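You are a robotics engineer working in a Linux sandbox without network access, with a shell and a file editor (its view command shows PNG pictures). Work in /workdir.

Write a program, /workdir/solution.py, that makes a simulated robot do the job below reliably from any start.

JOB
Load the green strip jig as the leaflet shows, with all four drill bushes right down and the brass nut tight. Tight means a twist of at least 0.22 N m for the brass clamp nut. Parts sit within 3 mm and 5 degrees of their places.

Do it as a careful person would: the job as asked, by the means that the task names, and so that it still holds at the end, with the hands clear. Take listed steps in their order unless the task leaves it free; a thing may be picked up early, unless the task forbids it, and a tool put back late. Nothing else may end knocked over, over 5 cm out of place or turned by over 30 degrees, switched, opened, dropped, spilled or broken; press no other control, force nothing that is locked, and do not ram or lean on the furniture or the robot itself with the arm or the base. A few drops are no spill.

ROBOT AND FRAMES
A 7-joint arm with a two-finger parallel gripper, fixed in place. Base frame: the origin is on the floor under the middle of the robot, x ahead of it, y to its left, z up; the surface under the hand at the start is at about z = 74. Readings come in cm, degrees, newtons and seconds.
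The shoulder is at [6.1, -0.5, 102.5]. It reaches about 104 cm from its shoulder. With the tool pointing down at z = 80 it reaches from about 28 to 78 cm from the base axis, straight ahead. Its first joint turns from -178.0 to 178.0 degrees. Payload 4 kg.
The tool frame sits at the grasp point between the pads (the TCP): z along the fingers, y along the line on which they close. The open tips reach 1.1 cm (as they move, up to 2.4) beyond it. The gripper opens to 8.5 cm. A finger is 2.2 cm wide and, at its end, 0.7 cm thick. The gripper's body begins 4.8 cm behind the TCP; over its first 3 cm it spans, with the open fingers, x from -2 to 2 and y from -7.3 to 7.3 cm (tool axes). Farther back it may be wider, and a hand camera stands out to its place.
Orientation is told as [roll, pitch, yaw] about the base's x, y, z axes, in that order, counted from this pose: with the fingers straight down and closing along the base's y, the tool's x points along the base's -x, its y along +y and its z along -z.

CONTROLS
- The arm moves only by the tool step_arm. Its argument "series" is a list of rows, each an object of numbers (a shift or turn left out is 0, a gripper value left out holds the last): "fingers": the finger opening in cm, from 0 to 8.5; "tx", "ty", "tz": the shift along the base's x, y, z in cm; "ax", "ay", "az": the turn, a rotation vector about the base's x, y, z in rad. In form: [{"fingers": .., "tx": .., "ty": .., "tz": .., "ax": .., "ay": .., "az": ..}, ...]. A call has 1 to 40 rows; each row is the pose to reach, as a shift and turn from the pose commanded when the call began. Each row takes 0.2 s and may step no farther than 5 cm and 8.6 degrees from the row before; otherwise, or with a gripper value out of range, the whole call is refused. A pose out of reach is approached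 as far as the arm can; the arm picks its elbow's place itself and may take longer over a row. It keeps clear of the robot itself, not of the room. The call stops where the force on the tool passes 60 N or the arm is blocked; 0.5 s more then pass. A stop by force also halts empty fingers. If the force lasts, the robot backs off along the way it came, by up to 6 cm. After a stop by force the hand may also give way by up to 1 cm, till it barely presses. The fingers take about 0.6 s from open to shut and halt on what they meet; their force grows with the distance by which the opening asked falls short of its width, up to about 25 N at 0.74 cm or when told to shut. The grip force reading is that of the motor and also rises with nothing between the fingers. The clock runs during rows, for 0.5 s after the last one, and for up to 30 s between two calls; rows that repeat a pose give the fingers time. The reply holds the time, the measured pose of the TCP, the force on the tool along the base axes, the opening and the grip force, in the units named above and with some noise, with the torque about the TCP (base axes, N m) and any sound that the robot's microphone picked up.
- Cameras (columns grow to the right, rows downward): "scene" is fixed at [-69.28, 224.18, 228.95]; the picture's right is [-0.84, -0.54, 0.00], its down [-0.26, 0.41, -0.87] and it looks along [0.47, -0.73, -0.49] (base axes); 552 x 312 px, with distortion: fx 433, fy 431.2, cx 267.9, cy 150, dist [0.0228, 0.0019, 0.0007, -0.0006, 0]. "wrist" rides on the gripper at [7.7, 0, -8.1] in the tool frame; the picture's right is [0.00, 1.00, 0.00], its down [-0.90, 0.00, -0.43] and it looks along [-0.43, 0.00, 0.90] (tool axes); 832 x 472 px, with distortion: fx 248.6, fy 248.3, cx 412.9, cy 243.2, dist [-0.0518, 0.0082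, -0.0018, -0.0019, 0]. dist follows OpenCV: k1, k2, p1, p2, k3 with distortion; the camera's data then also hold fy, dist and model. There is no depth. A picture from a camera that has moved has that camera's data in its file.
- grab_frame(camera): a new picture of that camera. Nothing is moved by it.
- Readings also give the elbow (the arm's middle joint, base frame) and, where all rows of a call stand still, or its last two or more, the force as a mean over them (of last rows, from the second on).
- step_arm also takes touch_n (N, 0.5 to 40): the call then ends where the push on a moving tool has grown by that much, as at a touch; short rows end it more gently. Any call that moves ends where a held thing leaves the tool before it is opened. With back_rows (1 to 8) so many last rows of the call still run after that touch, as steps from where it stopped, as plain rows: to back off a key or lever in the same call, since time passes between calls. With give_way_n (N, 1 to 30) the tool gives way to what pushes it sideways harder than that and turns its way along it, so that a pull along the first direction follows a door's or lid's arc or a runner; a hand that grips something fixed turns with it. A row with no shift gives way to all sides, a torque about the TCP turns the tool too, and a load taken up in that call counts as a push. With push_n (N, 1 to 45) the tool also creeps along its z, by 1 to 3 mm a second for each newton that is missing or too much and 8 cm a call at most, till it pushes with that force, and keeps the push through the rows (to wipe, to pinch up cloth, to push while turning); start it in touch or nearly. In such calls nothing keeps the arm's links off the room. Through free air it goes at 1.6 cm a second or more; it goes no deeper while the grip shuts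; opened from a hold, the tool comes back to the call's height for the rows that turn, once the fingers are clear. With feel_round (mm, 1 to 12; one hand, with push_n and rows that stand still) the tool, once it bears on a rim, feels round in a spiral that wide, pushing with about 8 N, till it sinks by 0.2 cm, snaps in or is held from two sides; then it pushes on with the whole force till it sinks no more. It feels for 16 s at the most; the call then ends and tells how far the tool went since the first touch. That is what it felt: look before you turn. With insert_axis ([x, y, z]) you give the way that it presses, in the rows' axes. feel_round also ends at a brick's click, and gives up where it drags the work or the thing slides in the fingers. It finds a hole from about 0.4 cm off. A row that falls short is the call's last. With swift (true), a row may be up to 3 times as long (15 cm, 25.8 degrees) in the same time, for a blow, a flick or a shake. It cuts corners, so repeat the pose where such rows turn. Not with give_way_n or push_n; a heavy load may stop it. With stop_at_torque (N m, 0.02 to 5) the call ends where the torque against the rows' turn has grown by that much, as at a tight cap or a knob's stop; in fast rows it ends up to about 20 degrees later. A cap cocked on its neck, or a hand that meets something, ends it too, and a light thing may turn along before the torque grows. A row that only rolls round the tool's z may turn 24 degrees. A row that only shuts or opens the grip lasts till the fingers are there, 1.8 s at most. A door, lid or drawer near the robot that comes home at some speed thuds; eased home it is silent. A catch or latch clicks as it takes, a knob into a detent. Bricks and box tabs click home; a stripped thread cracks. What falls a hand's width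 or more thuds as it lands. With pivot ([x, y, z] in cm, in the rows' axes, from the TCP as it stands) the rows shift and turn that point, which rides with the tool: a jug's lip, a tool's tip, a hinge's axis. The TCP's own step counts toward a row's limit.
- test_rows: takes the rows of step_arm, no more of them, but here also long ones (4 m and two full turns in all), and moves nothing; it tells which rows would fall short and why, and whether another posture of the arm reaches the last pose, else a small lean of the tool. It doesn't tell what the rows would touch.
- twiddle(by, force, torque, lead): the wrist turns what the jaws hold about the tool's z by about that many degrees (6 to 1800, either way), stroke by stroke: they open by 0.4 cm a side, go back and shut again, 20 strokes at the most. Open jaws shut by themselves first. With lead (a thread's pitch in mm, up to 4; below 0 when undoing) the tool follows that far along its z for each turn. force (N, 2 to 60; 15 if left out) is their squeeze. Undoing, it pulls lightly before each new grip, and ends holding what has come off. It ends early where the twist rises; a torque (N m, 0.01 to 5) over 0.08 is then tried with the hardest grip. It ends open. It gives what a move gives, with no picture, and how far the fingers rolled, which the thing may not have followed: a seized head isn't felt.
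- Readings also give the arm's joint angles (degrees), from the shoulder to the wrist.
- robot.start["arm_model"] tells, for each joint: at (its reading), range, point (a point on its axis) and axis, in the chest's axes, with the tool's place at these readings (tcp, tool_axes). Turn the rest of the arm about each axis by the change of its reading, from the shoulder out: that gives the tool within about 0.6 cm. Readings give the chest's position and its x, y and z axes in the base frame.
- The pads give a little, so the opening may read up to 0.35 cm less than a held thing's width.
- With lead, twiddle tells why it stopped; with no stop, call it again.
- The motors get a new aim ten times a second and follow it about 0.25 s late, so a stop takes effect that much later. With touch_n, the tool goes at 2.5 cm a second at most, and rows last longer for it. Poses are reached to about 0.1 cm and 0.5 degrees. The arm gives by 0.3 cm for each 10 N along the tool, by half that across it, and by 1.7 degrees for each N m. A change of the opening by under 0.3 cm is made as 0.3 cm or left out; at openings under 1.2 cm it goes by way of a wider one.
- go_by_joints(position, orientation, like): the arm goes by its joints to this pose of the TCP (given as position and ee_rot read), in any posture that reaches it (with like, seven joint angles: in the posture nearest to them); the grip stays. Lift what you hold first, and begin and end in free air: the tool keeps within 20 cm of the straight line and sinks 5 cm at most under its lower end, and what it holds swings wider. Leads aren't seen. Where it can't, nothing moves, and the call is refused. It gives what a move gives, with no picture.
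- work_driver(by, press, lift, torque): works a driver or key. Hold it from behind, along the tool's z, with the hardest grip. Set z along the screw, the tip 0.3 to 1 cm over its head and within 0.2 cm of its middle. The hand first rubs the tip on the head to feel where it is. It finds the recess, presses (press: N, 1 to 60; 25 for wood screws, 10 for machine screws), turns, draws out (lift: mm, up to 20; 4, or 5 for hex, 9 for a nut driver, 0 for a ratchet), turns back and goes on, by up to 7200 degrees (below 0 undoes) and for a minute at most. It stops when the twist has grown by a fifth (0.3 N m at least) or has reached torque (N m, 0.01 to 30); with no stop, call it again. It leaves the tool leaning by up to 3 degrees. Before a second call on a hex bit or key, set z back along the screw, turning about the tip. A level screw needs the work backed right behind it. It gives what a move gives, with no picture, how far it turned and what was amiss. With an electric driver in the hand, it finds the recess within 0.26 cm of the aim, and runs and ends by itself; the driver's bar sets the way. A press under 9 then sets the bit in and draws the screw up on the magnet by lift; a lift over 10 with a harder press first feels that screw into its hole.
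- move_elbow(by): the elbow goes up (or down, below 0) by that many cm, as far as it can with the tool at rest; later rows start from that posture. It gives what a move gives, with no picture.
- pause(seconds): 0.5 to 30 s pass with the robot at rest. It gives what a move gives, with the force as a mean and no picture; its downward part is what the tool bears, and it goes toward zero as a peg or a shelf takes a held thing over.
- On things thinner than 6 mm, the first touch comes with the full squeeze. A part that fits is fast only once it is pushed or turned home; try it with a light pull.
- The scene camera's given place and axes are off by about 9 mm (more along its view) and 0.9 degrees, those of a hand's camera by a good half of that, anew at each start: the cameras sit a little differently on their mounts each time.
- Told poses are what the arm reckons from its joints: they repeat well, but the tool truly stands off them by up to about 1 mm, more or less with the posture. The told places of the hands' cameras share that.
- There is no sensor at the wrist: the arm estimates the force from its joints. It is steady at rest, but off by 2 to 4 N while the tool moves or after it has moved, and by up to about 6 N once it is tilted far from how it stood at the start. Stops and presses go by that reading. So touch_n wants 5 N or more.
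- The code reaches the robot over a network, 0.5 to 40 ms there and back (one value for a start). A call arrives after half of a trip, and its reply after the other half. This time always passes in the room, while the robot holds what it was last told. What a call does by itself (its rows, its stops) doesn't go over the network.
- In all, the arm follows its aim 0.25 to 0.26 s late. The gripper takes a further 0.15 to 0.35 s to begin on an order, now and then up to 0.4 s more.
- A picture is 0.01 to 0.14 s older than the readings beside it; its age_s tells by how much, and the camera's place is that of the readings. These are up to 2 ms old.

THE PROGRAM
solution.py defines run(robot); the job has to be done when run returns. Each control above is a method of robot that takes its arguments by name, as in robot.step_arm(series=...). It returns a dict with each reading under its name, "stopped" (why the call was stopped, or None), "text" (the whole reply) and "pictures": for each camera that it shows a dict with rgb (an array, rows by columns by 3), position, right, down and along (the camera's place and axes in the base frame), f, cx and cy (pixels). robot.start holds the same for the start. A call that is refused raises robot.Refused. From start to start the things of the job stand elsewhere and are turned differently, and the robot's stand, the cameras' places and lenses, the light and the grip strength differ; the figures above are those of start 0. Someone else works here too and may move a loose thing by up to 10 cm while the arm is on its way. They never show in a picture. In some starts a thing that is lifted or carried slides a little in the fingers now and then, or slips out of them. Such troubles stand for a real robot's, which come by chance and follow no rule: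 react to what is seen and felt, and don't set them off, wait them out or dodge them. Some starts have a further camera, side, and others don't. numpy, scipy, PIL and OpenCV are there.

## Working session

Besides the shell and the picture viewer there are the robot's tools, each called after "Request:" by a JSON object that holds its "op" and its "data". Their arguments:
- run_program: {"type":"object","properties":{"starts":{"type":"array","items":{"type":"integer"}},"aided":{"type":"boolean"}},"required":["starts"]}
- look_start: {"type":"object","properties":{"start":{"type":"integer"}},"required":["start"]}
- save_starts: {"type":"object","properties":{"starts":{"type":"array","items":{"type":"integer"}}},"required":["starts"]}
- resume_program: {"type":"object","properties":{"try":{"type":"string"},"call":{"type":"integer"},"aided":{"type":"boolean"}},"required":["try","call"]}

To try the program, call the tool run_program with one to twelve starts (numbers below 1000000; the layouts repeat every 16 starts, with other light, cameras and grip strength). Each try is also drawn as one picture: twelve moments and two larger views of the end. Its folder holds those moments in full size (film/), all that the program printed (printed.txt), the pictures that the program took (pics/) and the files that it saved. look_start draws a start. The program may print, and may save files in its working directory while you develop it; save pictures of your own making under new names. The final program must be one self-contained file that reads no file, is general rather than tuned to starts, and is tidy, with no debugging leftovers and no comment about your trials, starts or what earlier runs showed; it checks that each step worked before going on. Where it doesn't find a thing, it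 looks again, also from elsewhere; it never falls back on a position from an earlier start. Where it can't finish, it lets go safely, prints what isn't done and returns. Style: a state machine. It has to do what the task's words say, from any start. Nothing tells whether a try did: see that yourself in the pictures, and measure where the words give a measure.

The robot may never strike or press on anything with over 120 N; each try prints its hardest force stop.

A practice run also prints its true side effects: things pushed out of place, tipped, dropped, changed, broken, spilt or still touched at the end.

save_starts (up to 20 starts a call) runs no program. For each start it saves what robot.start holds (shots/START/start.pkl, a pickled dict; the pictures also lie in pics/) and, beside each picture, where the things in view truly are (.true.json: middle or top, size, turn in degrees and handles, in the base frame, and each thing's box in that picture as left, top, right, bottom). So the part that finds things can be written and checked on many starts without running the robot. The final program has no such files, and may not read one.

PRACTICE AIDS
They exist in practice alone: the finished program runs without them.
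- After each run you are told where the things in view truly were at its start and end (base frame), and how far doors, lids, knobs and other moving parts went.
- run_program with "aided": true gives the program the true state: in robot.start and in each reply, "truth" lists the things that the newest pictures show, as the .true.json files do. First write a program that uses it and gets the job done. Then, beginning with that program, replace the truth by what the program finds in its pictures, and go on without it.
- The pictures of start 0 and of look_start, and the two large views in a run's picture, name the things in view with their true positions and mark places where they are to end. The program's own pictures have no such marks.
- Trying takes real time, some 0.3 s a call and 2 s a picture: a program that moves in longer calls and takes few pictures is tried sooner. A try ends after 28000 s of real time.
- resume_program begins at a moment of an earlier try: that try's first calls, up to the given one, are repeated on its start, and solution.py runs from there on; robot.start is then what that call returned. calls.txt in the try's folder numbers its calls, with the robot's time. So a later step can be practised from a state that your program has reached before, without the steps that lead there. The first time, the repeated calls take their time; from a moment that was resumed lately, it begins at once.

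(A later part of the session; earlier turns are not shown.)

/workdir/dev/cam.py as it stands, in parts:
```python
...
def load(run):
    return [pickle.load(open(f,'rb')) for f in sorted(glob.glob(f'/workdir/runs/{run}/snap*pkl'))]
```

View /workdir/dev/v.png

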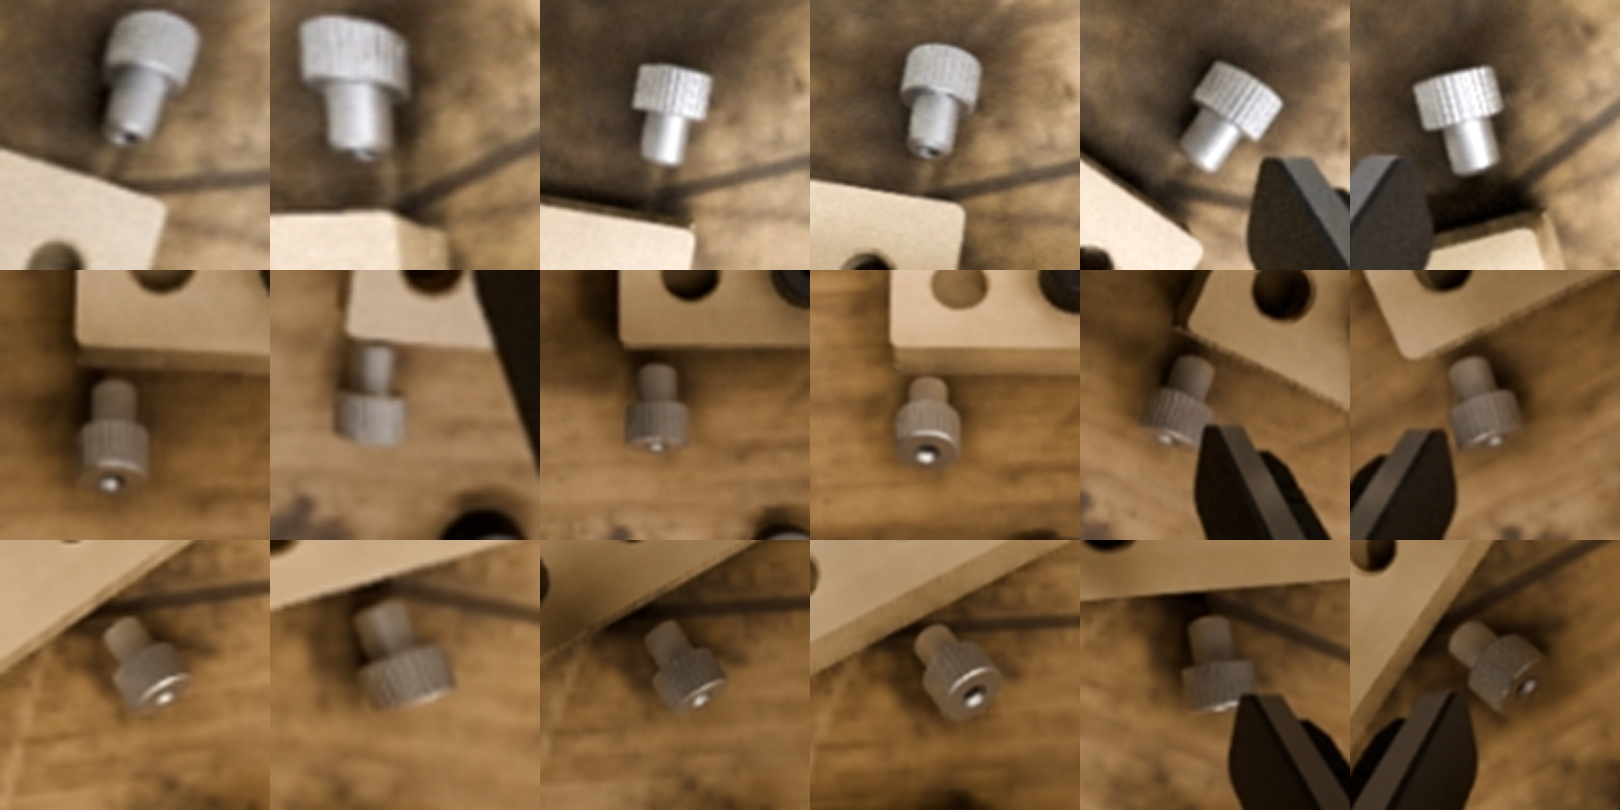

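Request:
{"op": "run_program", "data": {"starts": [16,17,18,19,22,25,26,28,30,31], "aided": true}}

```text
start 16: the program ran to its end; ended at 44 s after 32 calls; force stops 0; side effects: none; picture: runs/010_start16/film.png
truly, at the start (base frame, cm): steel wear strip middle [54.3, 31.0, 74.6], turned 28.0 degrees; blue bush plate middle [74.4, 45.5, 74.7], turned 19.0 degrees; large drill bush middle [56.0, -1.7, 75.3], turned -137.0 degrees; large drill bush middle [71.0, -15.2, 75.9], turned -90.0 degrees; small drill bush middle [65.3, -20.1, 75.3], turned -15.0 degrees; small drill bush middle [62.7, -28.0, 75.3], turned 170.0 degrees; clamp collar middle [80.5, -20.3, 74.7], turned 169.0 degrees; brass clamp nut middle [48.2, -20.0, 74.9], turned 122.0 degrees
truly, at the end (base frame, cm): steel wear strip middle [54.3, 31.0, 74.6], turned 28.0 degrees; blue bush plate middle [74.4, 45.5, 74.7], turned 19.0 degrees; large drill bush middle [56.0, -1.7, 75.3], turned -137.0 degrees; large drill bush middle [71.0, -15.2, 75.9], turned -90.0 degrees; small drill bush middle [65.3, -20.1, 75.3], turned -15.0 degrees; small drill bush middle [62.7, -28.0, 75.3], turned 170.0 degrees; clamp collar middle [80.5, -20.3, 74.7], turned 169.0 degrees; brass clamp nut middle [48.2, -20.0, 74.9], turned 122.0 degrees; drill bush block middle [71.0, -17.0, 74.9], turned -90.0 degrees; leaflet middle [90.6, 11.8, 87.3], turned -99.0 degrees

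start 17: the program ran to its end; ended at 52 s after 32 calls; force stops 0; side effects: none; picture: runs/010_start17/film.png
truly, at the start (base frame, cm): steel wear strip middle [56.5, 15.7, 74.6], turned -88.0 degrees; blue bush plate middle [65.2, 37.9, 74.7], turned 147.0 degrees; large drill bush middle [58.7, -5.3, 75.3], turned -67.0 degrees; large drill bush middle [59.5, -12.4, 75.3], turned -156.0 degrees; small drill bush middle [74.8, -17.6, 75.9], turned -90.0 degrees; small drill bush middle [62.4, -30.5, 75.3], turned 172.0 degrees; clamp collar middle [77.5, -3.7, 74.7], turned -151.0 degrees; brass clamp nut middle [60.3, -21.2, 74.9], turned -20.0 degrees
truly, at the end (base frame, cm): steel wear strip middle [56.5, 15.7, 74.6], turned -88.0 degrees; blue bush plate middle [65.2, 37.9, 74.7], turned 147.0 degrees; large drill bush middle [58.7, -5.3, 75.3], turned -67.0 degrees; large drill bush middle [59.5, -12.4, 75.3], turned -156.0 degrees; small drill bush middle [74.8, -17.6, 75.9], turned -90.0 degrees; small drill bush middle [62.4, -30.5, 75.3], turned 172.0 degrees; clamp collar middle [77.5, -3.7, 74.7], turned -151.0 degrees; brass clamp nut middle [60.3, -21.2, 74.9], turned -20.0 degrees; drill bush block middle [74.8, -15.6, 74.9], turned -90.0 degrees; leaflet middle [89.9, 22.3, 87.3], turned -97.0 degrees

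start 18: the program ran to its end; ended at 43 s after 32 calls; force stops 0; side effects: none; picture: runs/010_start18/film.png
truly, at the start (base frame, cm): steel wear strip middle [41.8, 29.3, 74.6], turned 164.0 degrees; blue bush plate middle [57.0, 57.6, 74.7], turned -29.0 degrees; large drill bush middle [72.8, 7.5, 75.3], turned 135.0 degrees; large drill bush middle [58.4, -9.5, 75.3], turned -62.0 degrees; small drill bush middle [66.4, -6.4, 75.9], turned 115.0 degrees; small drill bush middle [75.9, -7.4, 75.3], turned 74.0 degrees; clamp collar middle [72.4, 12.4, 74.7], turned 175.0 degrees; brass clamp nut middle [52.9, -3.2, 74.9], turned 116.0 degrees
truly, at the end (base frame, cm): steel wear strip middle [41.8, 29.3, 74.6], turned 164.0 degrees; blue bush plate middle [57.0, 57.6, 74.7], turned -29.0 degrees; large drill bush middle [72.8, 7.5, 75.3], turned 135.0 degrees; large drill bush middle [58.4, -9.5, 75.3], turned -62.0 degrees; small drill bush middle [66.4, -6.4, 75.9], turned 115.0 degrees; clamp collar middle [72.4, 12.4, 74.7], turned 175.0 degrees; brass clamp nut middle [52.9, -3.2, 74.9], turned 116.0 degrees; drill bush block middle [66.9, -8.4, 74.9], turned -83.0 degrees; leaflet middle [90.2, 21.8, 87.3], turned -84.0 degrees

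start 19: the program ran to its end; ended at 44 s after 32 calls; force stops 0; side effects: none; picture: runs/010_start19/film.png
truly, at the start (base frame, cm): steel wear strip middle [48.6, 39.8, 74.6], turned 116.0 degrees; blue bush plate middle [68.9, 51.5, 74.7], turned 112.0 degrees; large drill bush middle [73.8, 3.5, 75.9], turned -83.0 degrees; large drill bush middle [74.2, -0.1, 75.9], turned -83.0 degrees; small drill bush middle [83.3, -10.0, 75.3], turned -158.0 degrees; small drill bush middle [67.8, -10.5, 75.3], turned 83.0 degrees; clamp collar middle [60.1, 0.0, 74.7], turned -171.0 degrees; brass clamp nut middle [51.7, -9.6, 74.9], turned -29.0 degrees; drill bush block middle [74.4, -1.9, 74.9], turned -83.0 degrees
truly, at the end (base frame, cm): steel wear strip middle [48.6, 39.8, 74.6], turned 116.0 degrees; blue bush plate middle [68.9, 51.5, 74.7], turned 112.0 degrees; large drill bush middle [73.8, 3.5, 75.9], turned -83.0 degrees; large drill bush middle [74.2, -0.1, 75.9], turned -83.0 degrees; small drill bush middle [83.3, -10.0, 75.3], turned -158.0 degrees; small drill bush middle [67.8, -10.5, 75.3], turned 83.0 degrees; clamp collar middle [60.1, 0.0, 74.7], turned -171.0 degrees; brass clamp nut middle [51.7, -9.6, 74.9], turned -29.0 degrees; drill bush block middle [74.4, -1.9, 74.9], turned -83.0 degrees; leaflet middle [93.2, 33.4, 87.3], turned -78.0 degrees

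start 22: the program ran to its end; ended at 43 s after 32 calls; force stops 0; side effects: none; picture: runs/010_start22/film.png
truly, at the start (base frame, cm): steel wear strip middle [67.2, 49.2, 74.6], turned 43.0 degrees; blue bush plate middle [54.6, 34.7, 74.7], turned -157.0 degrees; large drill bush middle [56.4, 1.8, 75.3], turned -162.0 degrees; large drill bush middle [62.1, -11.0, 75.3], turned -30.0 degrees; small drill bush middle [72.3, -14.5, 75.9], turned -90.0 degrees; small drill bush middle [78.0, -15.1, 75.3], turned 83.0 degrees; clamp collar middle [75.2, -1.4, 74.7], turned 132.0 degrees; brass clamp nut middle [56.0, -13.2, 74.9], turned 38.0 degrees
truly, at the end (base frame, cm): steel wear strip middle [67.2, 49.2, 74.6], turned 43.0 degrees; blue bush plate middle [54.6, 34.7, 74.7], turned -157.0 degrees; large drill bush middle [56.4, 1.8, 75.3], turned -162.0 degrees; large drill bush middle [62.1, -11.0, 75.3], turned -30.0 degrees; small drill bush middle [78.0, -15.1, 75.3], turned 83.0 degrees; clamp collar middle [75.2, -1.4, 74.7], turned 132.0 degrees; brass clamp nut middle [56.0, -13.2, 74.9], turned 38.0 degrees; drill bush block middle [72.3, -12.5, 74.9], turned -90.0 degrees; leaflet middle [91.0, 15.5, 87.3], turned -93.0 degrees

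start 25: the program ran to its end; ended at 54 s after 32 calls; force stops 0; side effects: none; picture: runs/010_start25/film.png
truly, at the start (base frame, cm): steel wear strip middle [46.2, 1.4, 74.6], turned 67.0 degrees; blue bush plate middle [62.6, 41.7, 74.7], turned -75.0 degrees; large drill bush middle [69.4, -8.3, 75.3], turned -52.0 degrees; large drill bush middle [53.2, -13.8, 75.3], turned -129.0 degrees; small drill bush middle [62.7, -11.7, 75.3], turned 130.0 degrees; small drill bush middle [58.5, -16.9, 75.3], turned 93.0 degrees; clamp collar middle [69.2, 7.6, 74.7], turned 18.0 degrees; brass clamp nut middle [49.9, -25.4, 74.9], turned 155.0 degrees; drill bush block middle [66.0, -22.0, 74.9], turned -90.0 degrees
truly, at the end (base frame, cm): steel wear strip middle [46.2, 1.4, 74.6], turned 67.0 degrees; blue bush plate middle [62.6, 41.7, 74.7], turned -75.0 degrees; large drill bush middle [69.4, -8.3, 75.3], turned -52.0 degrees; large drill bush middle [53.2, -13.8, 75.3], turned -129.0 degrees; small drill bush middle [62.7, -11.7, 75.3], turned 130.0 degrees; small drill bush middle [58.5, -16.9, 75.3], turned 93.0 degrees; clamp collar middle [69.2, 7.6, 74.7], turned 18.0 degrees; brass clamp nut middle [49.9, -25.4, 74.9], turned 155.0 degrees; drill bush block middle [66.0, -22.0, 74.9], turned -90.0 degrees; leaflet middle [87.8, 5.7, 87.3], turned -74.0 degrees

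start 26: the program ran to its end; ended at 44 s after 32 calls; force stops 0; side effects: none; picture: runs/010_start26/film.png
truly, at the start (base frame, cm): steel wear strip middle [57.0, 32.0, 74.6], turned 63.0 degrees; blue bush plate middle [70.6, 7.3, 74.7], turned 72.0 degrees; large drill bush middle [76.5, -8.2, 75.3], turned 106.0 degrees; large drill bush middle [56.9, -15.9, 75.3], turned -111.0 degrees; small drill bush middle [65.5, -17.4, 75.9], turned -86.0 degrees; small drill bush middle [60.8, -31.7, 75.3], turned -168.0 degrees; clamp collar middle [50.0, 10.0, 74.7], turned -163.0 degrees; brass clamp nut middle [57.9, -8.1, 74.9], turned -92.0 degrees; drill bush block middle [65.4, -15.4, 74.9], turned -86.0 degrees
truly, at the end (base frame, cm): steel wear strip middle [57.0, 32.0, 74.6], turned 63.0 degrees; blue bush plate middle [70.6, 7.3, 74.7], turned 72.0 degrees; large drill bush middle [76.5, -8.2, 75.3], turned 106.0 degrees; large drill bush middle [56.9, -15.9, 75.3], turned -111.0 degrees; small drill bush middle [65.5, -17.4, 75.9], turned -86.0 degrees; small drill bush middle [60.8, -31.7, 75.3], turned -168.0 degrees; clamp collar middle [50.0, 10.0, 74.7], turned -163.0 degrees; brass clamp nut middle [57.9, -8.1, 74.9], turned -92.0 degrees; drill bush block middle [65.4, -15.4, 74.9], turned -86.0 degrees; leaflet middle [91.9, 10.5, 87.3], turned -96.0 degrees

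start 28: the program ran to its end; ended at 44 s after 32 calls; force stops 0; side effects: none; picture: runs/010_start28/film.png
truly, at the start (base frame, cm): steel wear strip middle [55.7, 43.9, 74.6], turned -7.0 degrees; blue bush plate middle [71.8, 36.8, 74.7], turned -89.0 degrees; large drill bush middle [60.1, 6.4, 75.3], turned 100.0 degrees; large drill bush middle [70.2, 8.0, 75.9], turned -107.0 degrees; small drill bush middle [73.9, -6.1, 75.3], turned -71.0 degrees; small drill bush middle [57.4, -12.4, 75.3], turned 16.0 degrees; clamp collar middle [71.3, -11.6, 74.7], turned -8.0 degrees; brass clamp nut middle [48.4, -9.7, 74.9], turned 174.0 degrees
truly, at the end (base frame, cm): steel wear strip middle [55.7, 43.9, 74.6], turned -7.0 degrees; blue bush plate middle [71.8, 36.8, 74.7], turned -89.0 degrees; large drill bush middle [60.1, 6.4, 75.3], turned 100.0 degrees; large drill bush middle [70.2, 8.0, 75.9], turned -107.0 degrees; small drill bush middle [73.9, -6.1, 75.3], turned -71.0 degrees; small drill bush middle [57.4, -12.4, 75.3], turned 16.0 degrees; clamp collar middle [71.3, -11.6, 74.7], turned -8.0 degrees; brass clamp nut middle [48.4, -9.7, 74.9], turned 174.0 degrees; drill bush block middle [69.6, 6.3, 74.9], turned -107.0 degrees; leaflet middle [90.5, 17.6, 87.3], turned -98.0 degrees

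start 30: the program ran to its end; ended at 54 s after 32 calls; force stops 0; side effects: none; picture: runs/010_start30/film.png
truly, at the start (base frame, cm): steel wear strip middle [40.0, 22.4, 74.6], turned 101.0 degrees; blue bush plate middle [79.2, 21.5, 74.7], turned -98.0 degrees; large drill bush middle [75.2, -0.9, 75.3], turned 52.0 degrees; large drill bush middle [59.2, -6.4, 75.9], turned -115.0 degrees; small drill bush middle [70.7, -20.3, 75.3], turned 142.0 degrees; small drill bush middle [84.2, -10.4, 75.3], turned -157.0 degrees; clamp collar middle [79.0, 6.2, 74.7], turned 86.0 degrees; brass clamp nut middle [58.0, -21.2, 74.9], turned -149.0 degrees; drill bush block middle [58.4, -8.0, 74.9], turned -115.0 degrees
truly, at the end (base frame, cm): steel wear strip middle [40.0, 22.4, 74.6], turned 101.0 degrees; blue bush plate middle [79.2, 21.5, 74.7], turned -98.0 degrees; large drill bush middle [75.2, -0.9, 75.3], turned 52.0 degrees; large drill bush middle [59.2, -6.4, 75.9], turned -115.0 degrees; clamp collar middle [79.0, 6.2, 74.7], turned 86.0 degrees; brass clamp nut middle [58.0, -21.2, 74.9], turned -149.0 degrees; drill bush block middle [58.4, -8.0, 74.9], turned -115.0 degrees; leaflet middle [94.6, 20.6, 87.3], turned -91.0 degrees

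start 31: the program ran to its end; ended at 53 s after 32 calls; force stops 0; side effects: none; picture: runs/010_start31/film.png
truly, at the start (base frame, cm): steel wear strip middle [56.0, 40.5, 74.6], turned 5.0 degrees; blue bush plate middle [41.1, 18.9, 74.7], turned -42.0 degrees; large drill bush middle [72.2, 3.2, 75.3], turned 22.0 degrees; large drill bush middle [71.3, -8.1, 75.9], turned -83.0 degrees; small drill bush middle [53.1, -10.7, 75.3], turned 105.0 degrees; small drill bush middle [64.6, -24.3, 75.3], turned 106.0 degrees; clamp collar middle [51.6, -1.5, 74.7], turned -12.0 degrees; brass clamp nut middle [47.9, -27.7, 74.9], turned 20.0 degrees; drill bush block middle [71.5, -9.9, 74.9], turned -83.0 degrees; leaflet middle [89.8, 3.2, 87.3], turned -82.0 degrees
truly, at the end (base frame, cm): steel wear strip middle [56.0, 40.5, 74.6], turned 5.0 degrees; blue bush plate middle [41.1, 18.9, 74.7], turned -42.0 degrees; large drill bush middle [72.2, 3.2, 75.3], turned 22.0 degrees; large drill bush middle [71.3, -8.1, 75.9], turned -83.0 degrees; small drill bush middle [53.1, -10.7, 75.3], turned 105.0 degrees; clamp collar middle [51.6, -1.5, 74.7], turned -12.0 degrees; brass clamp nut middle [47.9, -27.7, 74.9], turned 20.0 degrees; drill bush block middle [71.5, -9.9, 74.9], turned -83.0 degrees; leaflet middle [89.8, 3.2, 87.3], turned -82.0 degrees
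```

```bash
cd /workdir; ls; ls dev runs; cat solution.py
```

```text
dev
pics
runs
shots
solution.py
start0
dev:
base.py
cal1.py
cal2.py
cam.py
m0.png
m004.npy
m1.png
m2.png
m3.png
meas.py
mont.py
obs004.pkl
sheet.py
v.png
v2.png

runs:
002_start0
004_start0
005_start0
006_start0
007_start0
008_start0
009_start11
009_start13
009_start4
009_start5
009_start7
009_start8
010_start16
010_start17
010_start18
010_start19
010_start22
010_start25
010_start26
010_start28
010_start30
010_start31
import numpy as np, cv2, pickle, glob
from scipy.spatial.transform import Rotation as Rot
from scipy.optimize import least_squares
class View:
    def __init__(s,pic,mount=np.zeros(6)):
        s.rgb=pic['rgb']; s.pic=pic
        M=np.column_stack([pic['right'],pic['down'],pic['along']]); s.R0=Rot.from_matrix(M).as_matrix(); s.p0=np.array(pic['position'],float)
        s.K=np.array([[pic['f'],0,pic['cx']],[0,pic.get('fy',pic['f']),pic['cy']],[0,0,1.]]); s.d=np.array(pic['dist'],float)
        s.set(mount)
    def set(s,m):
        s.R=s.R0@Rot.from_rotvec(m[3:6]).as_matrix(); s.p=s.p0+s.R0@m[:3]
    def proj(s,P):
        Q=(np.asarray(P,float)-s.p)@s.R
        z=np.maximum(Q[...,2],1e-3); x=Q[...,0]/z; y=Q[...,1]/z
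        r2=np.minimum(x*x+y*y,9); k1,k2,p1,p2,k3=s.d; k=1+r2*(k1+r2*(k2+r2*k3))
        xd=x*k+2*p1*x*y+p2*(r2+2*x*x); yd=y*k+p1*(r2+2*y*y)+2*p2*x*y
        return np.stack([xd*s.K[0,0]+s.K[0,2],yd*s.K[1,1]+s.K[1,2]],-1)
    def local(s,uv):
        uv=np.asarray(uv,float)
        n=cv2.undistortPointsIter(uv.reshape(-1,1,2),s.K,s.d,None,None,(3,30,1e-7)).reshape(uv.shape)
        return np.concatenate([n,np.ones(n.shape[:-1]+(1,))],-1)
    def ray(s,uv): return s.local(uv)@s.R.T
    def onz(s,uv,z):
        d=s.ray(uv); return s.p+d*((z-s.p[2])/d[...,2:3])
    def ortho(s,x0,y0,w,h,res,z,img=None):
        X,Y=np.meshgrid(x0+res*np.arange(w),y0+res*np.arange(h))
        uv=s.proj(np.stack([X,Y,np.full_like(X,z)],-1)).astype(np.float32)
        H,W=s.rgb.shape[:2]
        ok=(uv[...,0]>1)&(uv[...,0]<W-2)&(uv[...,1]>1)&(uv[...,1]<H-2)
        return cv2.remap(s.rgb if img is None else img,uv[...,0],uv[...,1],cv2.INTER_CUBIC),ok,uv
R0=np.diag([-1.,1.,-1.])
def rot_of(r): return Rot.from_euler('xyz',r['ee_rot'],degrees=True).as_matrix()@R0
def att(h,pitch=0,roll=0):
    return Rot.from_euler('z',h+180,degrees=True).as_matrix()@Rot.from_euler('xy',[roll,pitch],degrees=True).as_matrix()@R0
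def unit(a): return np.array([np.cos(np.radians(a)),np.sin(np.radians(a)),0])
AX=np.array([6.,0,0])
class Arm:
    def __init__(s,robot):
        s.r=robot; s.last=robot.start; s.p=np.array(robot.start['position'],float); s.R=rot_of(robot.start); s.n=0; s.a=None
    def go(s,p,h,pitch=0,fingers=None):
        a=np.array([h,pitch],float); p=np.array(p,float)
        n=int(max(1,np.ceil(np.linalg.norm(p-s.p)/4.5),np.ceil(np.abs(a-s.a).sum()/8)))
        rows=[]
        for k in list(np.arange(1,n+1)/n)+[1,1]:
            d=(p-s.p)*k; rv=Rot.from_matrix(att(*(s.a+(a-s.a)*k))@s.R.T).as_rotvec()
            rows.append(dict(zip(('tx','ty','tz','ax','ay','az'),map(float,[*d,*rv]))))
        r=s.r.step_arm(series=rows); s.last=r; s.p=p; s.a=a; s.R=att(*a)

    def cam(s,c,h,pitch): s.go(c-att(h,pitch)@[7.7,0,-8.1],h,pitch); s.snap()
    def snap(s,name=None):
        r=s.r.grab_frame(camera='wrist')
        pickle.dump(dict(pic=r['pictures']['wrist'],reading={k:v for k,v in s.last.items() if k!='pictures'},truth=r.get('truth')),open(f'snap_{name or "%02d"%s.n}.pkl','wb')); s.n+=1
        for t in r.get('truth',[]): s.truth[(t['name'],round(t['centre'][0]),round(t['centre'][1]))]=t
    truth={}
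def run(robot):
    v=View(robot.start['pictures']['wrist'])
    im,ok,uv=v.ortho(-100,-100,400,400,0.5,76)
    X,Y=np.meshgrid(-100+.5*np.arange(400),-100+.5*np.arange(400))
    ok&=((np.stack([X,Y,X*0+76],-1)-v.p)@v.R[:,2])>1
    L=np.log(cv2.GaussianBlur(im,(0,0),1).astype(np.float32)+4)
    rad=np.hypot(X-6,Y); ok&=(rad>35)&(rad<95)
    lit=ok&(L.mean(2)>np.log(45))
    rb=L[...,0]-L[...,2]; gr=L[...,1]-L[...,0]; gb=L[...,1]-L[...,2]
    w=np.median(L[lit&(rb>np.percentile(rb[lit],50))],0)
    green=lit&(gr-(w[1]-w[0])>0.24)&(gb>0.03)
    green=cv2.morphologyEx(green.astype(np.uint8),cv2.MORPH_OPEN,np.ones((3,3),np.uint8))>0
    az=float(np.median(np.degrees(np.arctan2(Y[green],X[green]-6))))
    a=Arm(robot)
    up=112-a.p[2]
    robot.step_arm(series=[dict(tz=float(up*k/3)) for k in (1,2,3)])
    p=AX+unit(az-22)*50+[0,0,105]; h=az-22+100
    r=robot.go_by_joints(position=p.tolist(),orientation=[0,0,(h+360)%360-180],like=[az-22,20,0,80,0,80,100])
    a.last=r; a.p=np.array(r['position']); a.R=rot_of(r); a.a=np.array([h,0.])
    a.go(p,h); a.snap()
    a.go(AX+unit(az)*52+[0,0,104],az,28); a.snap()
    a.go(AX+unit(az+22)*50+[0,0,105],az+22-100,0); a.snap()
    for d in (45,27,9,-9,-27,-45):
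        a.cam(AX+unit(az+d)*71+[0,0,100],az+d,20)
    for d in (-39,-13,13,39):
        a.cam(AX+unit(az+d)*52+[0,0,99],az+d,8)
    a.go(AX+unit(az+4)*58+[0,0,87],az+85,0); a.snap()
    a.go(AX+unit(az-4)*58+[0,0,87],az-85,0); a.snap()

    for t in list(a.truth.values()):
        if t['tilt']>5:
            c=np.array(t['centre']); b=np.degrees(np.arctan2(c[1],c[0]-6))
            for dh,pitch,off in ((0,25,[0,0,18]),(0,35,-7*unit(b)+[0,0,16]),(25,25,6*unit(b+90)+[0,0,17]),(-25,25,6*unit(b-90)+[0,0,17])):
                a.cam(c+off,b+dh,pitch)
```

```bash
cd /workdir; cat dev/base.py dev/cam.py dev/cal1.py dev/meas.py dev/sheet.py
```

```text
import numpy as np, cv2, pickle
from scipy.spatial.transform import Rotation as Rot
R0=np.diag([-1.,1.,-1.])
def rot_of(r):
    return Rot.from_euler('xyz',r['ee_rot'],degrees=True).as_matrix()@R0
def down(yaw=0,pitch=0,roll=0):
    return Rot.from_euler('z',yaw,degrees=True).as_matrix()@Rot.from_euler('xy',[roll,pitch],degrees=True).as_matrix()@R0
class Arm:
    def __init__(s,robot):
        s.r=robot; s.last=robot.start; s.p=np.array(robot.start['position'],float); s.R=rot_of(robot.start); s.n=0
    def rows(s,p,R,step=4.5,ang=8,fingers=None):
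        d=np.array(p,float)-s.p; rv=Rot.from_matrix(R@s.R.T).as_rotvec()
        n=int(max(1,np.ceil(np.linalg.norm(d)/step),np.ceil(np.degrees(np.linalg.norm(rv))/ang)))
        out=[]
        for i in range(1,n+1):
            k=i/n
            row=dict(tx=d[0]*k,ty=d[1]*k,tz=d[2]*k,ax=rv[0]*k,ay=rv[1]*k,az=rv[2]*k)
            if fingers is not None: row['fingers']=fingers
            out.append({a:float(b) for a,b in row.items()})
        return out
    def go(s,p,R=None,step=4.5,fingers=None,hold=0,quiet=False,**kw):
        R=s.R if R is None else R
        rows=s.rows(p,R,step,fingers=fingers)
        rows+= [rows[-1]]*hold
        r=s.r.step_arm(series=rows,**kw); s.last=r
        if r['stopped'] or np.linalg.norm(np.array(r['position'])-p)>0.7:
            s.p=np.array(r['position'],float); s.R=rot_of(r)
        else:
            s.p=np.array(p,float); s.R=R
        if not quiet: print('go',np.round(p,2),'->',r['position'],r['ee_rot'],r['wrist_force'],r['grip_width'],r['grip_force'],r['stopped'],r['joint angles'])
        return r
    def snap(s,name=None):
        r=s.r.grab_frame(camera='wrist')
        pickle.dump(dict(pic=r['pictures']['wrist'],reading={k:v for k,v in s.last.items() if k!='pictures'},truth=r.get('truth')),open(f'snap_{name or "%02d"%s.n}.pkl','wb')); s.n+=1
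        return r
import numpy as np, cv2, pickle, glob
from scipy.spatial.transform import Rotation as Rot
from scipy.optimize import least_squares
class View:
    def __init__(s,pic,mount=np.zeros(6)):
        s.rgb=pic['rgb']; s.pic=pic
        M=np.column_stack([pic['right'],pic['down'],pic['along']]); s.R0=Rot.from_matrix(M).as_matrix(); s.p0=np.array(pic['position'],float)
        s.K=np.array([[pic['f'],0,pic['cx']],[0,pic.get('fy',pic['f']),pic['cy']],[0,0,1.]]); s.d=np.array(pic['dist'],float)
        s.set(mount)
    def set(s,m):
        s.R=s.R0@Rot.from_rotvec(m[3:6]).as_matrix(); s.p=s.p0+s.R0@m[:3]
    def proj(s,P):
        Q=(np.asarray(P,float)-s.p)@s.R
        z=np.maximum(Q[...,2],1e-3); x=Q[...,0]/z; y=Q[...,1]/z
        r2=np.minimum(x*x+y*y,9); k1,k2,p1,p2,k3=s.d; k=1+r2*(k1+r2*(k2+r2*k3))
        xd=x*k+2*p1*x*y+p2*(r2+2*x*x); yd=y*k+p1*(r2+2*y*y)+2*p2*x*y
        return np.stack([xd*s.K[0,0]+s.K[0,2],yd*s.K[1,1]+s.K[1,2]],-1)
    def local(s,uv):
        uv=np.asarray(uv,float)
        n=cv2.undistortPointsIter(uv.reshape(-1,1,2),s.K,s.d,None,None,(3,30,1e-7)).reshape(uv.shape)
        return np.concatenate([n,np.ones(n.shape[:-1]+(1,))],-1)
    def ray(s,uv): return s.local(uv)@s.R.T
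    def onz(s,uv,z):
        d=s.ray(uv); return s.p+d*((z-s.p[2])/d[...,2:3])
    def ortho(s,x0,y0,w,h,res,z,img=None):
        X,Y=np.meshgrid(x0+res*np.arange(w),y0+res*np.arange(h))
        uv=s.proj(np.stack([X,Y,np.full_like(X,z)],-1)).astype(np.float32)
        H,W=s.rgb.shape[:2]
        ok=(uv[...,0]>1)&(uv[...,0]<W-2)&(uv[...,1]>1)&(uv[...,1]<H-2)
        return cv2.remap(s.rgb if img is None else img,uv[...,0],uv[...,1],cv2.INTER_CUBIC),ok,uv
def load(run):
    return [pickle.load(open(f,'rb')) for f in sorted(glob.glob(f'/workdir/runs/{run}/snap*pkl'))]
import sys; sys.path.insert(0,'/workdir/dev')
from cam import *
import itertools,time
D=load('004_start0')[:28]; V=[View(d['pic']) for d in D]
x0,y0,res=25,-45,0.08; w,h=800,1300
def prep(v):
    g=cv2.cvtColor(v.rgb,cv2.COLOR_RGB2GRAY)
    im,ok,uv=v.ortho(x0,y0,w,h,res,74,g)
    X,Y=np.meshgrid(x0+res*np.arange(w),y0+res*np.arange(h))
    ok&=np.hypot(X-v.p[0],Y-v.p[1])<1.3*(v.p[2]-74)
    ok&=uv[...,1]<290
    f=np.log(im.astype(np.float32)+8); f=cv2.GaussianBlur(f,(0,0),1.0)-cv2.GaussianBlur(f,(0,0),8)
    return np.clip(f*500+128,0,255).astype(np.uint8),cv2.erode(ok.astype(np.uint8),np.ones((41,41),np.uint8))
m=np.zeros(7); 
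for it in range(3):
    for v in V: v.set(m)
    P=[prep(v) for v in V]
    obs=[]
    for i,j in itertools.combinations(range(len(V)),2):
        mask=P[i][1]&P[j][1]
        if mask.sum()<5000: continue
        pts=cv2.goodFeaturesToTrack(P[i][0],60,0.01,20,mask=mask,blockSize=15)
        if pts is None: continue
        q,st,_=cv2.calcOpticalFlowPyrLK(P[i][0],P[j][0],pts,None,winSize=(31,31),maxLevel=2 if it==0 else 0)
        for a,b,s in zip(pts[:,0],q[:,0],st[:,0]):
            if not s: continue
            A=cv2.getRectSubPix(P[i][0],(31,31),tuple(a)); B=cv2.getRectSubPix(P[j][0],(31,31),tuple(np.clip(b,0,[w-1,h-1]).astype(float)))
            if np.corrcoef(A.ravel(),B.ravel())[0,1]<0.85: continue
            obs.append((i,j,V[i].local(V[i].proj([x0+res*a[0],y0+res*a[1],74])),V[j].local(V[j].proj([x0+res*b[0],y0+res*b[1],74]))))
    I=np.array([o[0] for o in obs]);J=np.array([o[1] for o in obs]);A=np.array([o[2] for o in obs]);B=np.array([o[3] for o in obs])
    R0=np.array([v.R0 for v in V]);p0=np.array([v.p0 for v in V])
    def hit(m,I,A,off=None):
        R=R0@Rot.from_rotvec(m[3:6]).as_matrix(); p=p0+R0@m[:3]
        if off is not None: p=p+off
        d=np.einsum('nij,nj->ni',R[I],A); return (p[I]+d*((74+m[6]-p[I,2])/d[:,2])[:,None])[:,:2]
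    f=lambda m:(hit(m,I,A)-hit(m,J,B)).ravel()
    r=least_squares(f,m,loss='cauchy',f_scale=0.03); m=r.x
    print(len(obs),m[:3].round(3),np.degrees(m[3:6]).round(3),m[6].round(3),np.median(np.abs(r.fun)))
# per view offsets
def g(x):
    off=x[7:].reshape(-1,3); return np.concatenate([(hit(x,I,A,off)-hit(x,J,B,off)).ravel(),off.ravel()*0.5])
r=least_squares(g,np.concatenate([m,np.zeros(3*len(V))]),loss='cauchy',f_scale=0.03)
x=r.x;print(x[:3].round(3),np.degrees(x[3:6]).round(3),x[6].round(3),np.median(np.abs(r.fun)))
for k,o in enumerate(x[7:].reshape(-1,3)): print(k,o.round(3),(I==k).sum()+(J==k).sum(),D[k]['reading']['position'])
np.save('/workdir/dev/m004.npy',m)
pickle.dump((I,J,A,B,R0,p0),open('/workdir/dev/obs004.pkl','wb'))
import sys; sys.path.insert(0,'/workdir/dev')
from cam import *
D=load('004_start0'); m=np.array([0.3903,-0.3219,0.4779,-0.0029,-0.007,0.0055])
V=[View(d['pic'],m) for d in D]
def slab(v,o,ex,ey,w,h,res,grid=1.0,gamma=0.7):
    o=np.array(o,float);ex=np.array(ex,float);ey=np.array(ey,float)
    X,Y=np.meshgrid(np.arange(-w/2,w/2,res),np.arange(-h/2,h/2,res))
    uv=v.proj(o+X[...,None]*ex+Y[...,None]*ey).astype(np.float32)
    im=cv2.remap(v.rgb,uv[...,0],uv[...,1],cv2.INTER_CUBIC)[:,:,::-1]
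    im=(255*(im/255.)**gamma).astype(np.uint8)
    if grid:
        for gx in np.arange(-int(w/2/grid),int(w/2/grid)+1)*grid:
            for gy in np.arange(-int(h/2/grid),int(h/2/grid)+1)*grid:
                cv2.circle(im,(int(round((gx+w/2)/res)),int(round((gy+h/2)/res))),1 if gx or gy else 2,(0,0,255),-1)
    return im
def tri(obs):
    A=np.zeros((3,3));b=np.zeros(3)
    for v,uv in obs:
        d=v.ray(np.array(uv,float)); d/=np.linalg.norm(d); M=np.eye(3)-np.outer(d,d); A+=M;b+=M@v.p
    return np.linalg.solve(A,b)
import sys,cv2,numpy as np,glob
files=sys.argv[3:]; cols=int(sys.argv[1]); sc=float(sys.argv[2])
ims=[]
for f in files:
    im=cv2.imread(f); im=cv2.resize(im,None,fx=sc,fy=sc,interpolation=cv2.INTER_AREA)
    cv2.putText(im,f.split('/')[-1][:12],(4,14),0,0.5,(0,255,255),1); ims.append(im)
while len(ims)%cols: ims.append(ims[0]*0)
cv2.imwrite('/workdir/dev/v.png',np.vstack([np.hstack(ims[i:i+cols]) for i in range(0,len(ims),cols)]))
```

View /workdir/start0/pics/000_wrist.png

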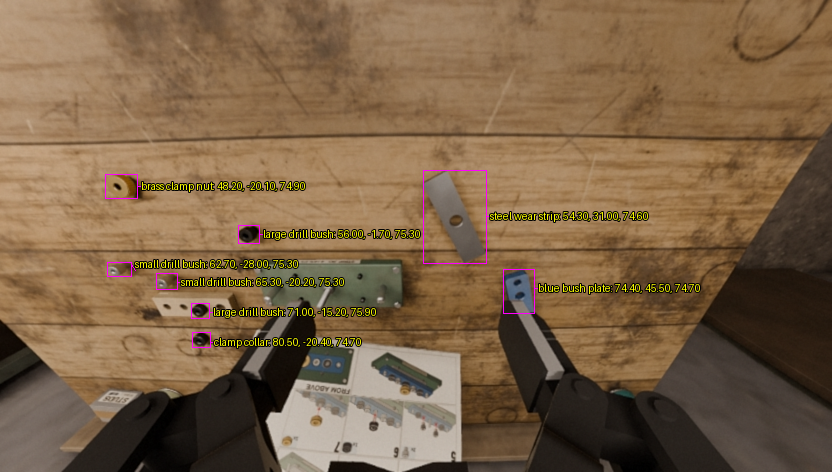

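```bash
cd /workdir; ls runs/009_start5 runs/009_start5/pics | head -70; python3 - <<'E'
import sys; sys.path.insert(0,'dev')
from cam import *
D=load('009_start5')
for t in D[1]['truth']: print(t)
print(D[1]['reading'].keys()); print({k:v for k,v in D[1]['pic'].items() if k!='rgb'})
E
python3 dev/sheet.py 3 0.75 $(ls runs/009_start5/pics/*wrist.png | head -16 | tail -15)
```

```text
runs/009_start5:
calls.txt
film
film.png
pics
printed.txt
snap_00.pkl
snap_01.pkl
snap_02.pkl
snap_03.pkl
snap_04.pkl
snap_05.pkl
snap_06.pkl
snap_07.pkl
snap_08.pkl
snap_09.pkl
snap_10.pkl
snap_11.pkl
snap_12.pkl
snap_13.pkl
snap_14.pkl
snap_15.pkl
snap_16.pkl
snap_17.pkl
snap_18.pkl
solution.py

runs/009_start5/pics:
000_scene.json
000_scene.png
000_wrist.json
000_wrist.png
005_wrist.json
005_wrist.png
007_wrist.json
007_wrist.png
010_wrist.json
010_wrist.png
012_wrist.json
012_wrist.png
015_wrist.json
015_wrist.png
017_wrist.json
017_wrist.png
019_wrist.json
019_wrist.png
022_wrist.json
022_wrist.png
024_wrist.json
024_wrist.png
026_wrist.json
026_wrist.png
029_wrist.json
029_wrist.png
031_wrist.json
031_wrist.png
033_wrist.json
033_wrist.png
036_wrist.json
036_wrist.png
039_wrist.json
039_wrist.png
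041_wrist.json
041_wrist.png
043_wrist.json
043_wrist.png
046_wrist.json
046_wrist.png
048_wrist.json
048_wrist.png
{'name': 'steel wear strip', 'centre': [53.6, 17.6, 74.6], 'size': [15.0, 4.0, 1.2], 'yaw': 160.0, 'tilt': 0, 'foot_top_z': [74.0, 75.2]}
{'name': 'blue bush plate', 'centre': [79.8, 29.2, 74.7], 'size': [21.2, 4.0, 1.4], 'yaw': 60.0, 'tilt': 0, 'foot_top_z': [74.0, 75.4]}
{'name': 'large drill bush', 'centre': [59.7, -5.6, 75.3], 'size': [2.4, 2.4, 2.6], 'yaw': 73.0, 'tilt': 0, 'foot_top_z': [74.0, 76.6]}
{'name': 'large drill bush', 'centre': [83.6, -8.0, 75.9], 'size': [2.4, 2.4, 2.6], 'yaw': -113.0, 'tilt': 0, 'foot_top_z': [74.6, 77.2]}
{'name': 'small drill bush', 'centre': [72.0, -13.7, 75.3], 'size': [2.0, 2.0, 2.6], 'yaw': 153.0, 'tilt': 0, 'foot_top_z': [74.0, 76.6]}
{'name': 'small drill bush', 'centre': [85.2, -17.4, 75.0], 'size': [2.0, 2.0, 2.6], 'yaw': -113.0, 'tilt': 90, 'foot_top_z': [73.7, 76.2]}
{'name': 'clamp collar', 'centre': [54.6, -6.4, 74.7], 'size': [2.8, 2.8, 1.4], 'yaw': 84.0, 'tilt': 0, 'foot_top_z': [74.0, 75.4]}
{'name': 'brass clamp nut', 'centre': [54.3, -25.0, 74.9], 'size': [3.4, 3.4, 1.8], 'yaw': 107.0, 'tilt': 0, 'foot_top_z': [74.0, 75.8]}
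{'name': 'drill bush block', 'centre': [82.9, -9.7, 74.9], 'size': [15.0, 4.4, 1.9], 'yaw': -113.0, 'tilt': 0, 'foot_top_z': [74.0, 75.9]}
dict_keys(['stopped', 'text', 'time', 'position', 'ee_rot', 'wrist_force', 'mean force', 'ft_torque', 'grip_width', 'grip_force', 'joint angles', 'elbow', "joints allow a turn about the tool's z of", 'chest position', 'chest axes', 'truth'])
{'position': array([ 60.88,   3.  , 114.86]), 'right': array([ 0.0556, -0.9985,  0.0057]), 'down': array([-0.9975, -0.0558, -0.0444]), 'along': array([ 0.0447, -0.0032, -0.999 ]), 'f': 248.6, 'cx': 412.9, 'cy': 243.2, 'fy': 248.3, 'dist': array([-0.0518,  0.0082, -0.0018, -0.0019,  0.    ]), 'model': 'radial', 'age_s': 0.04}
```

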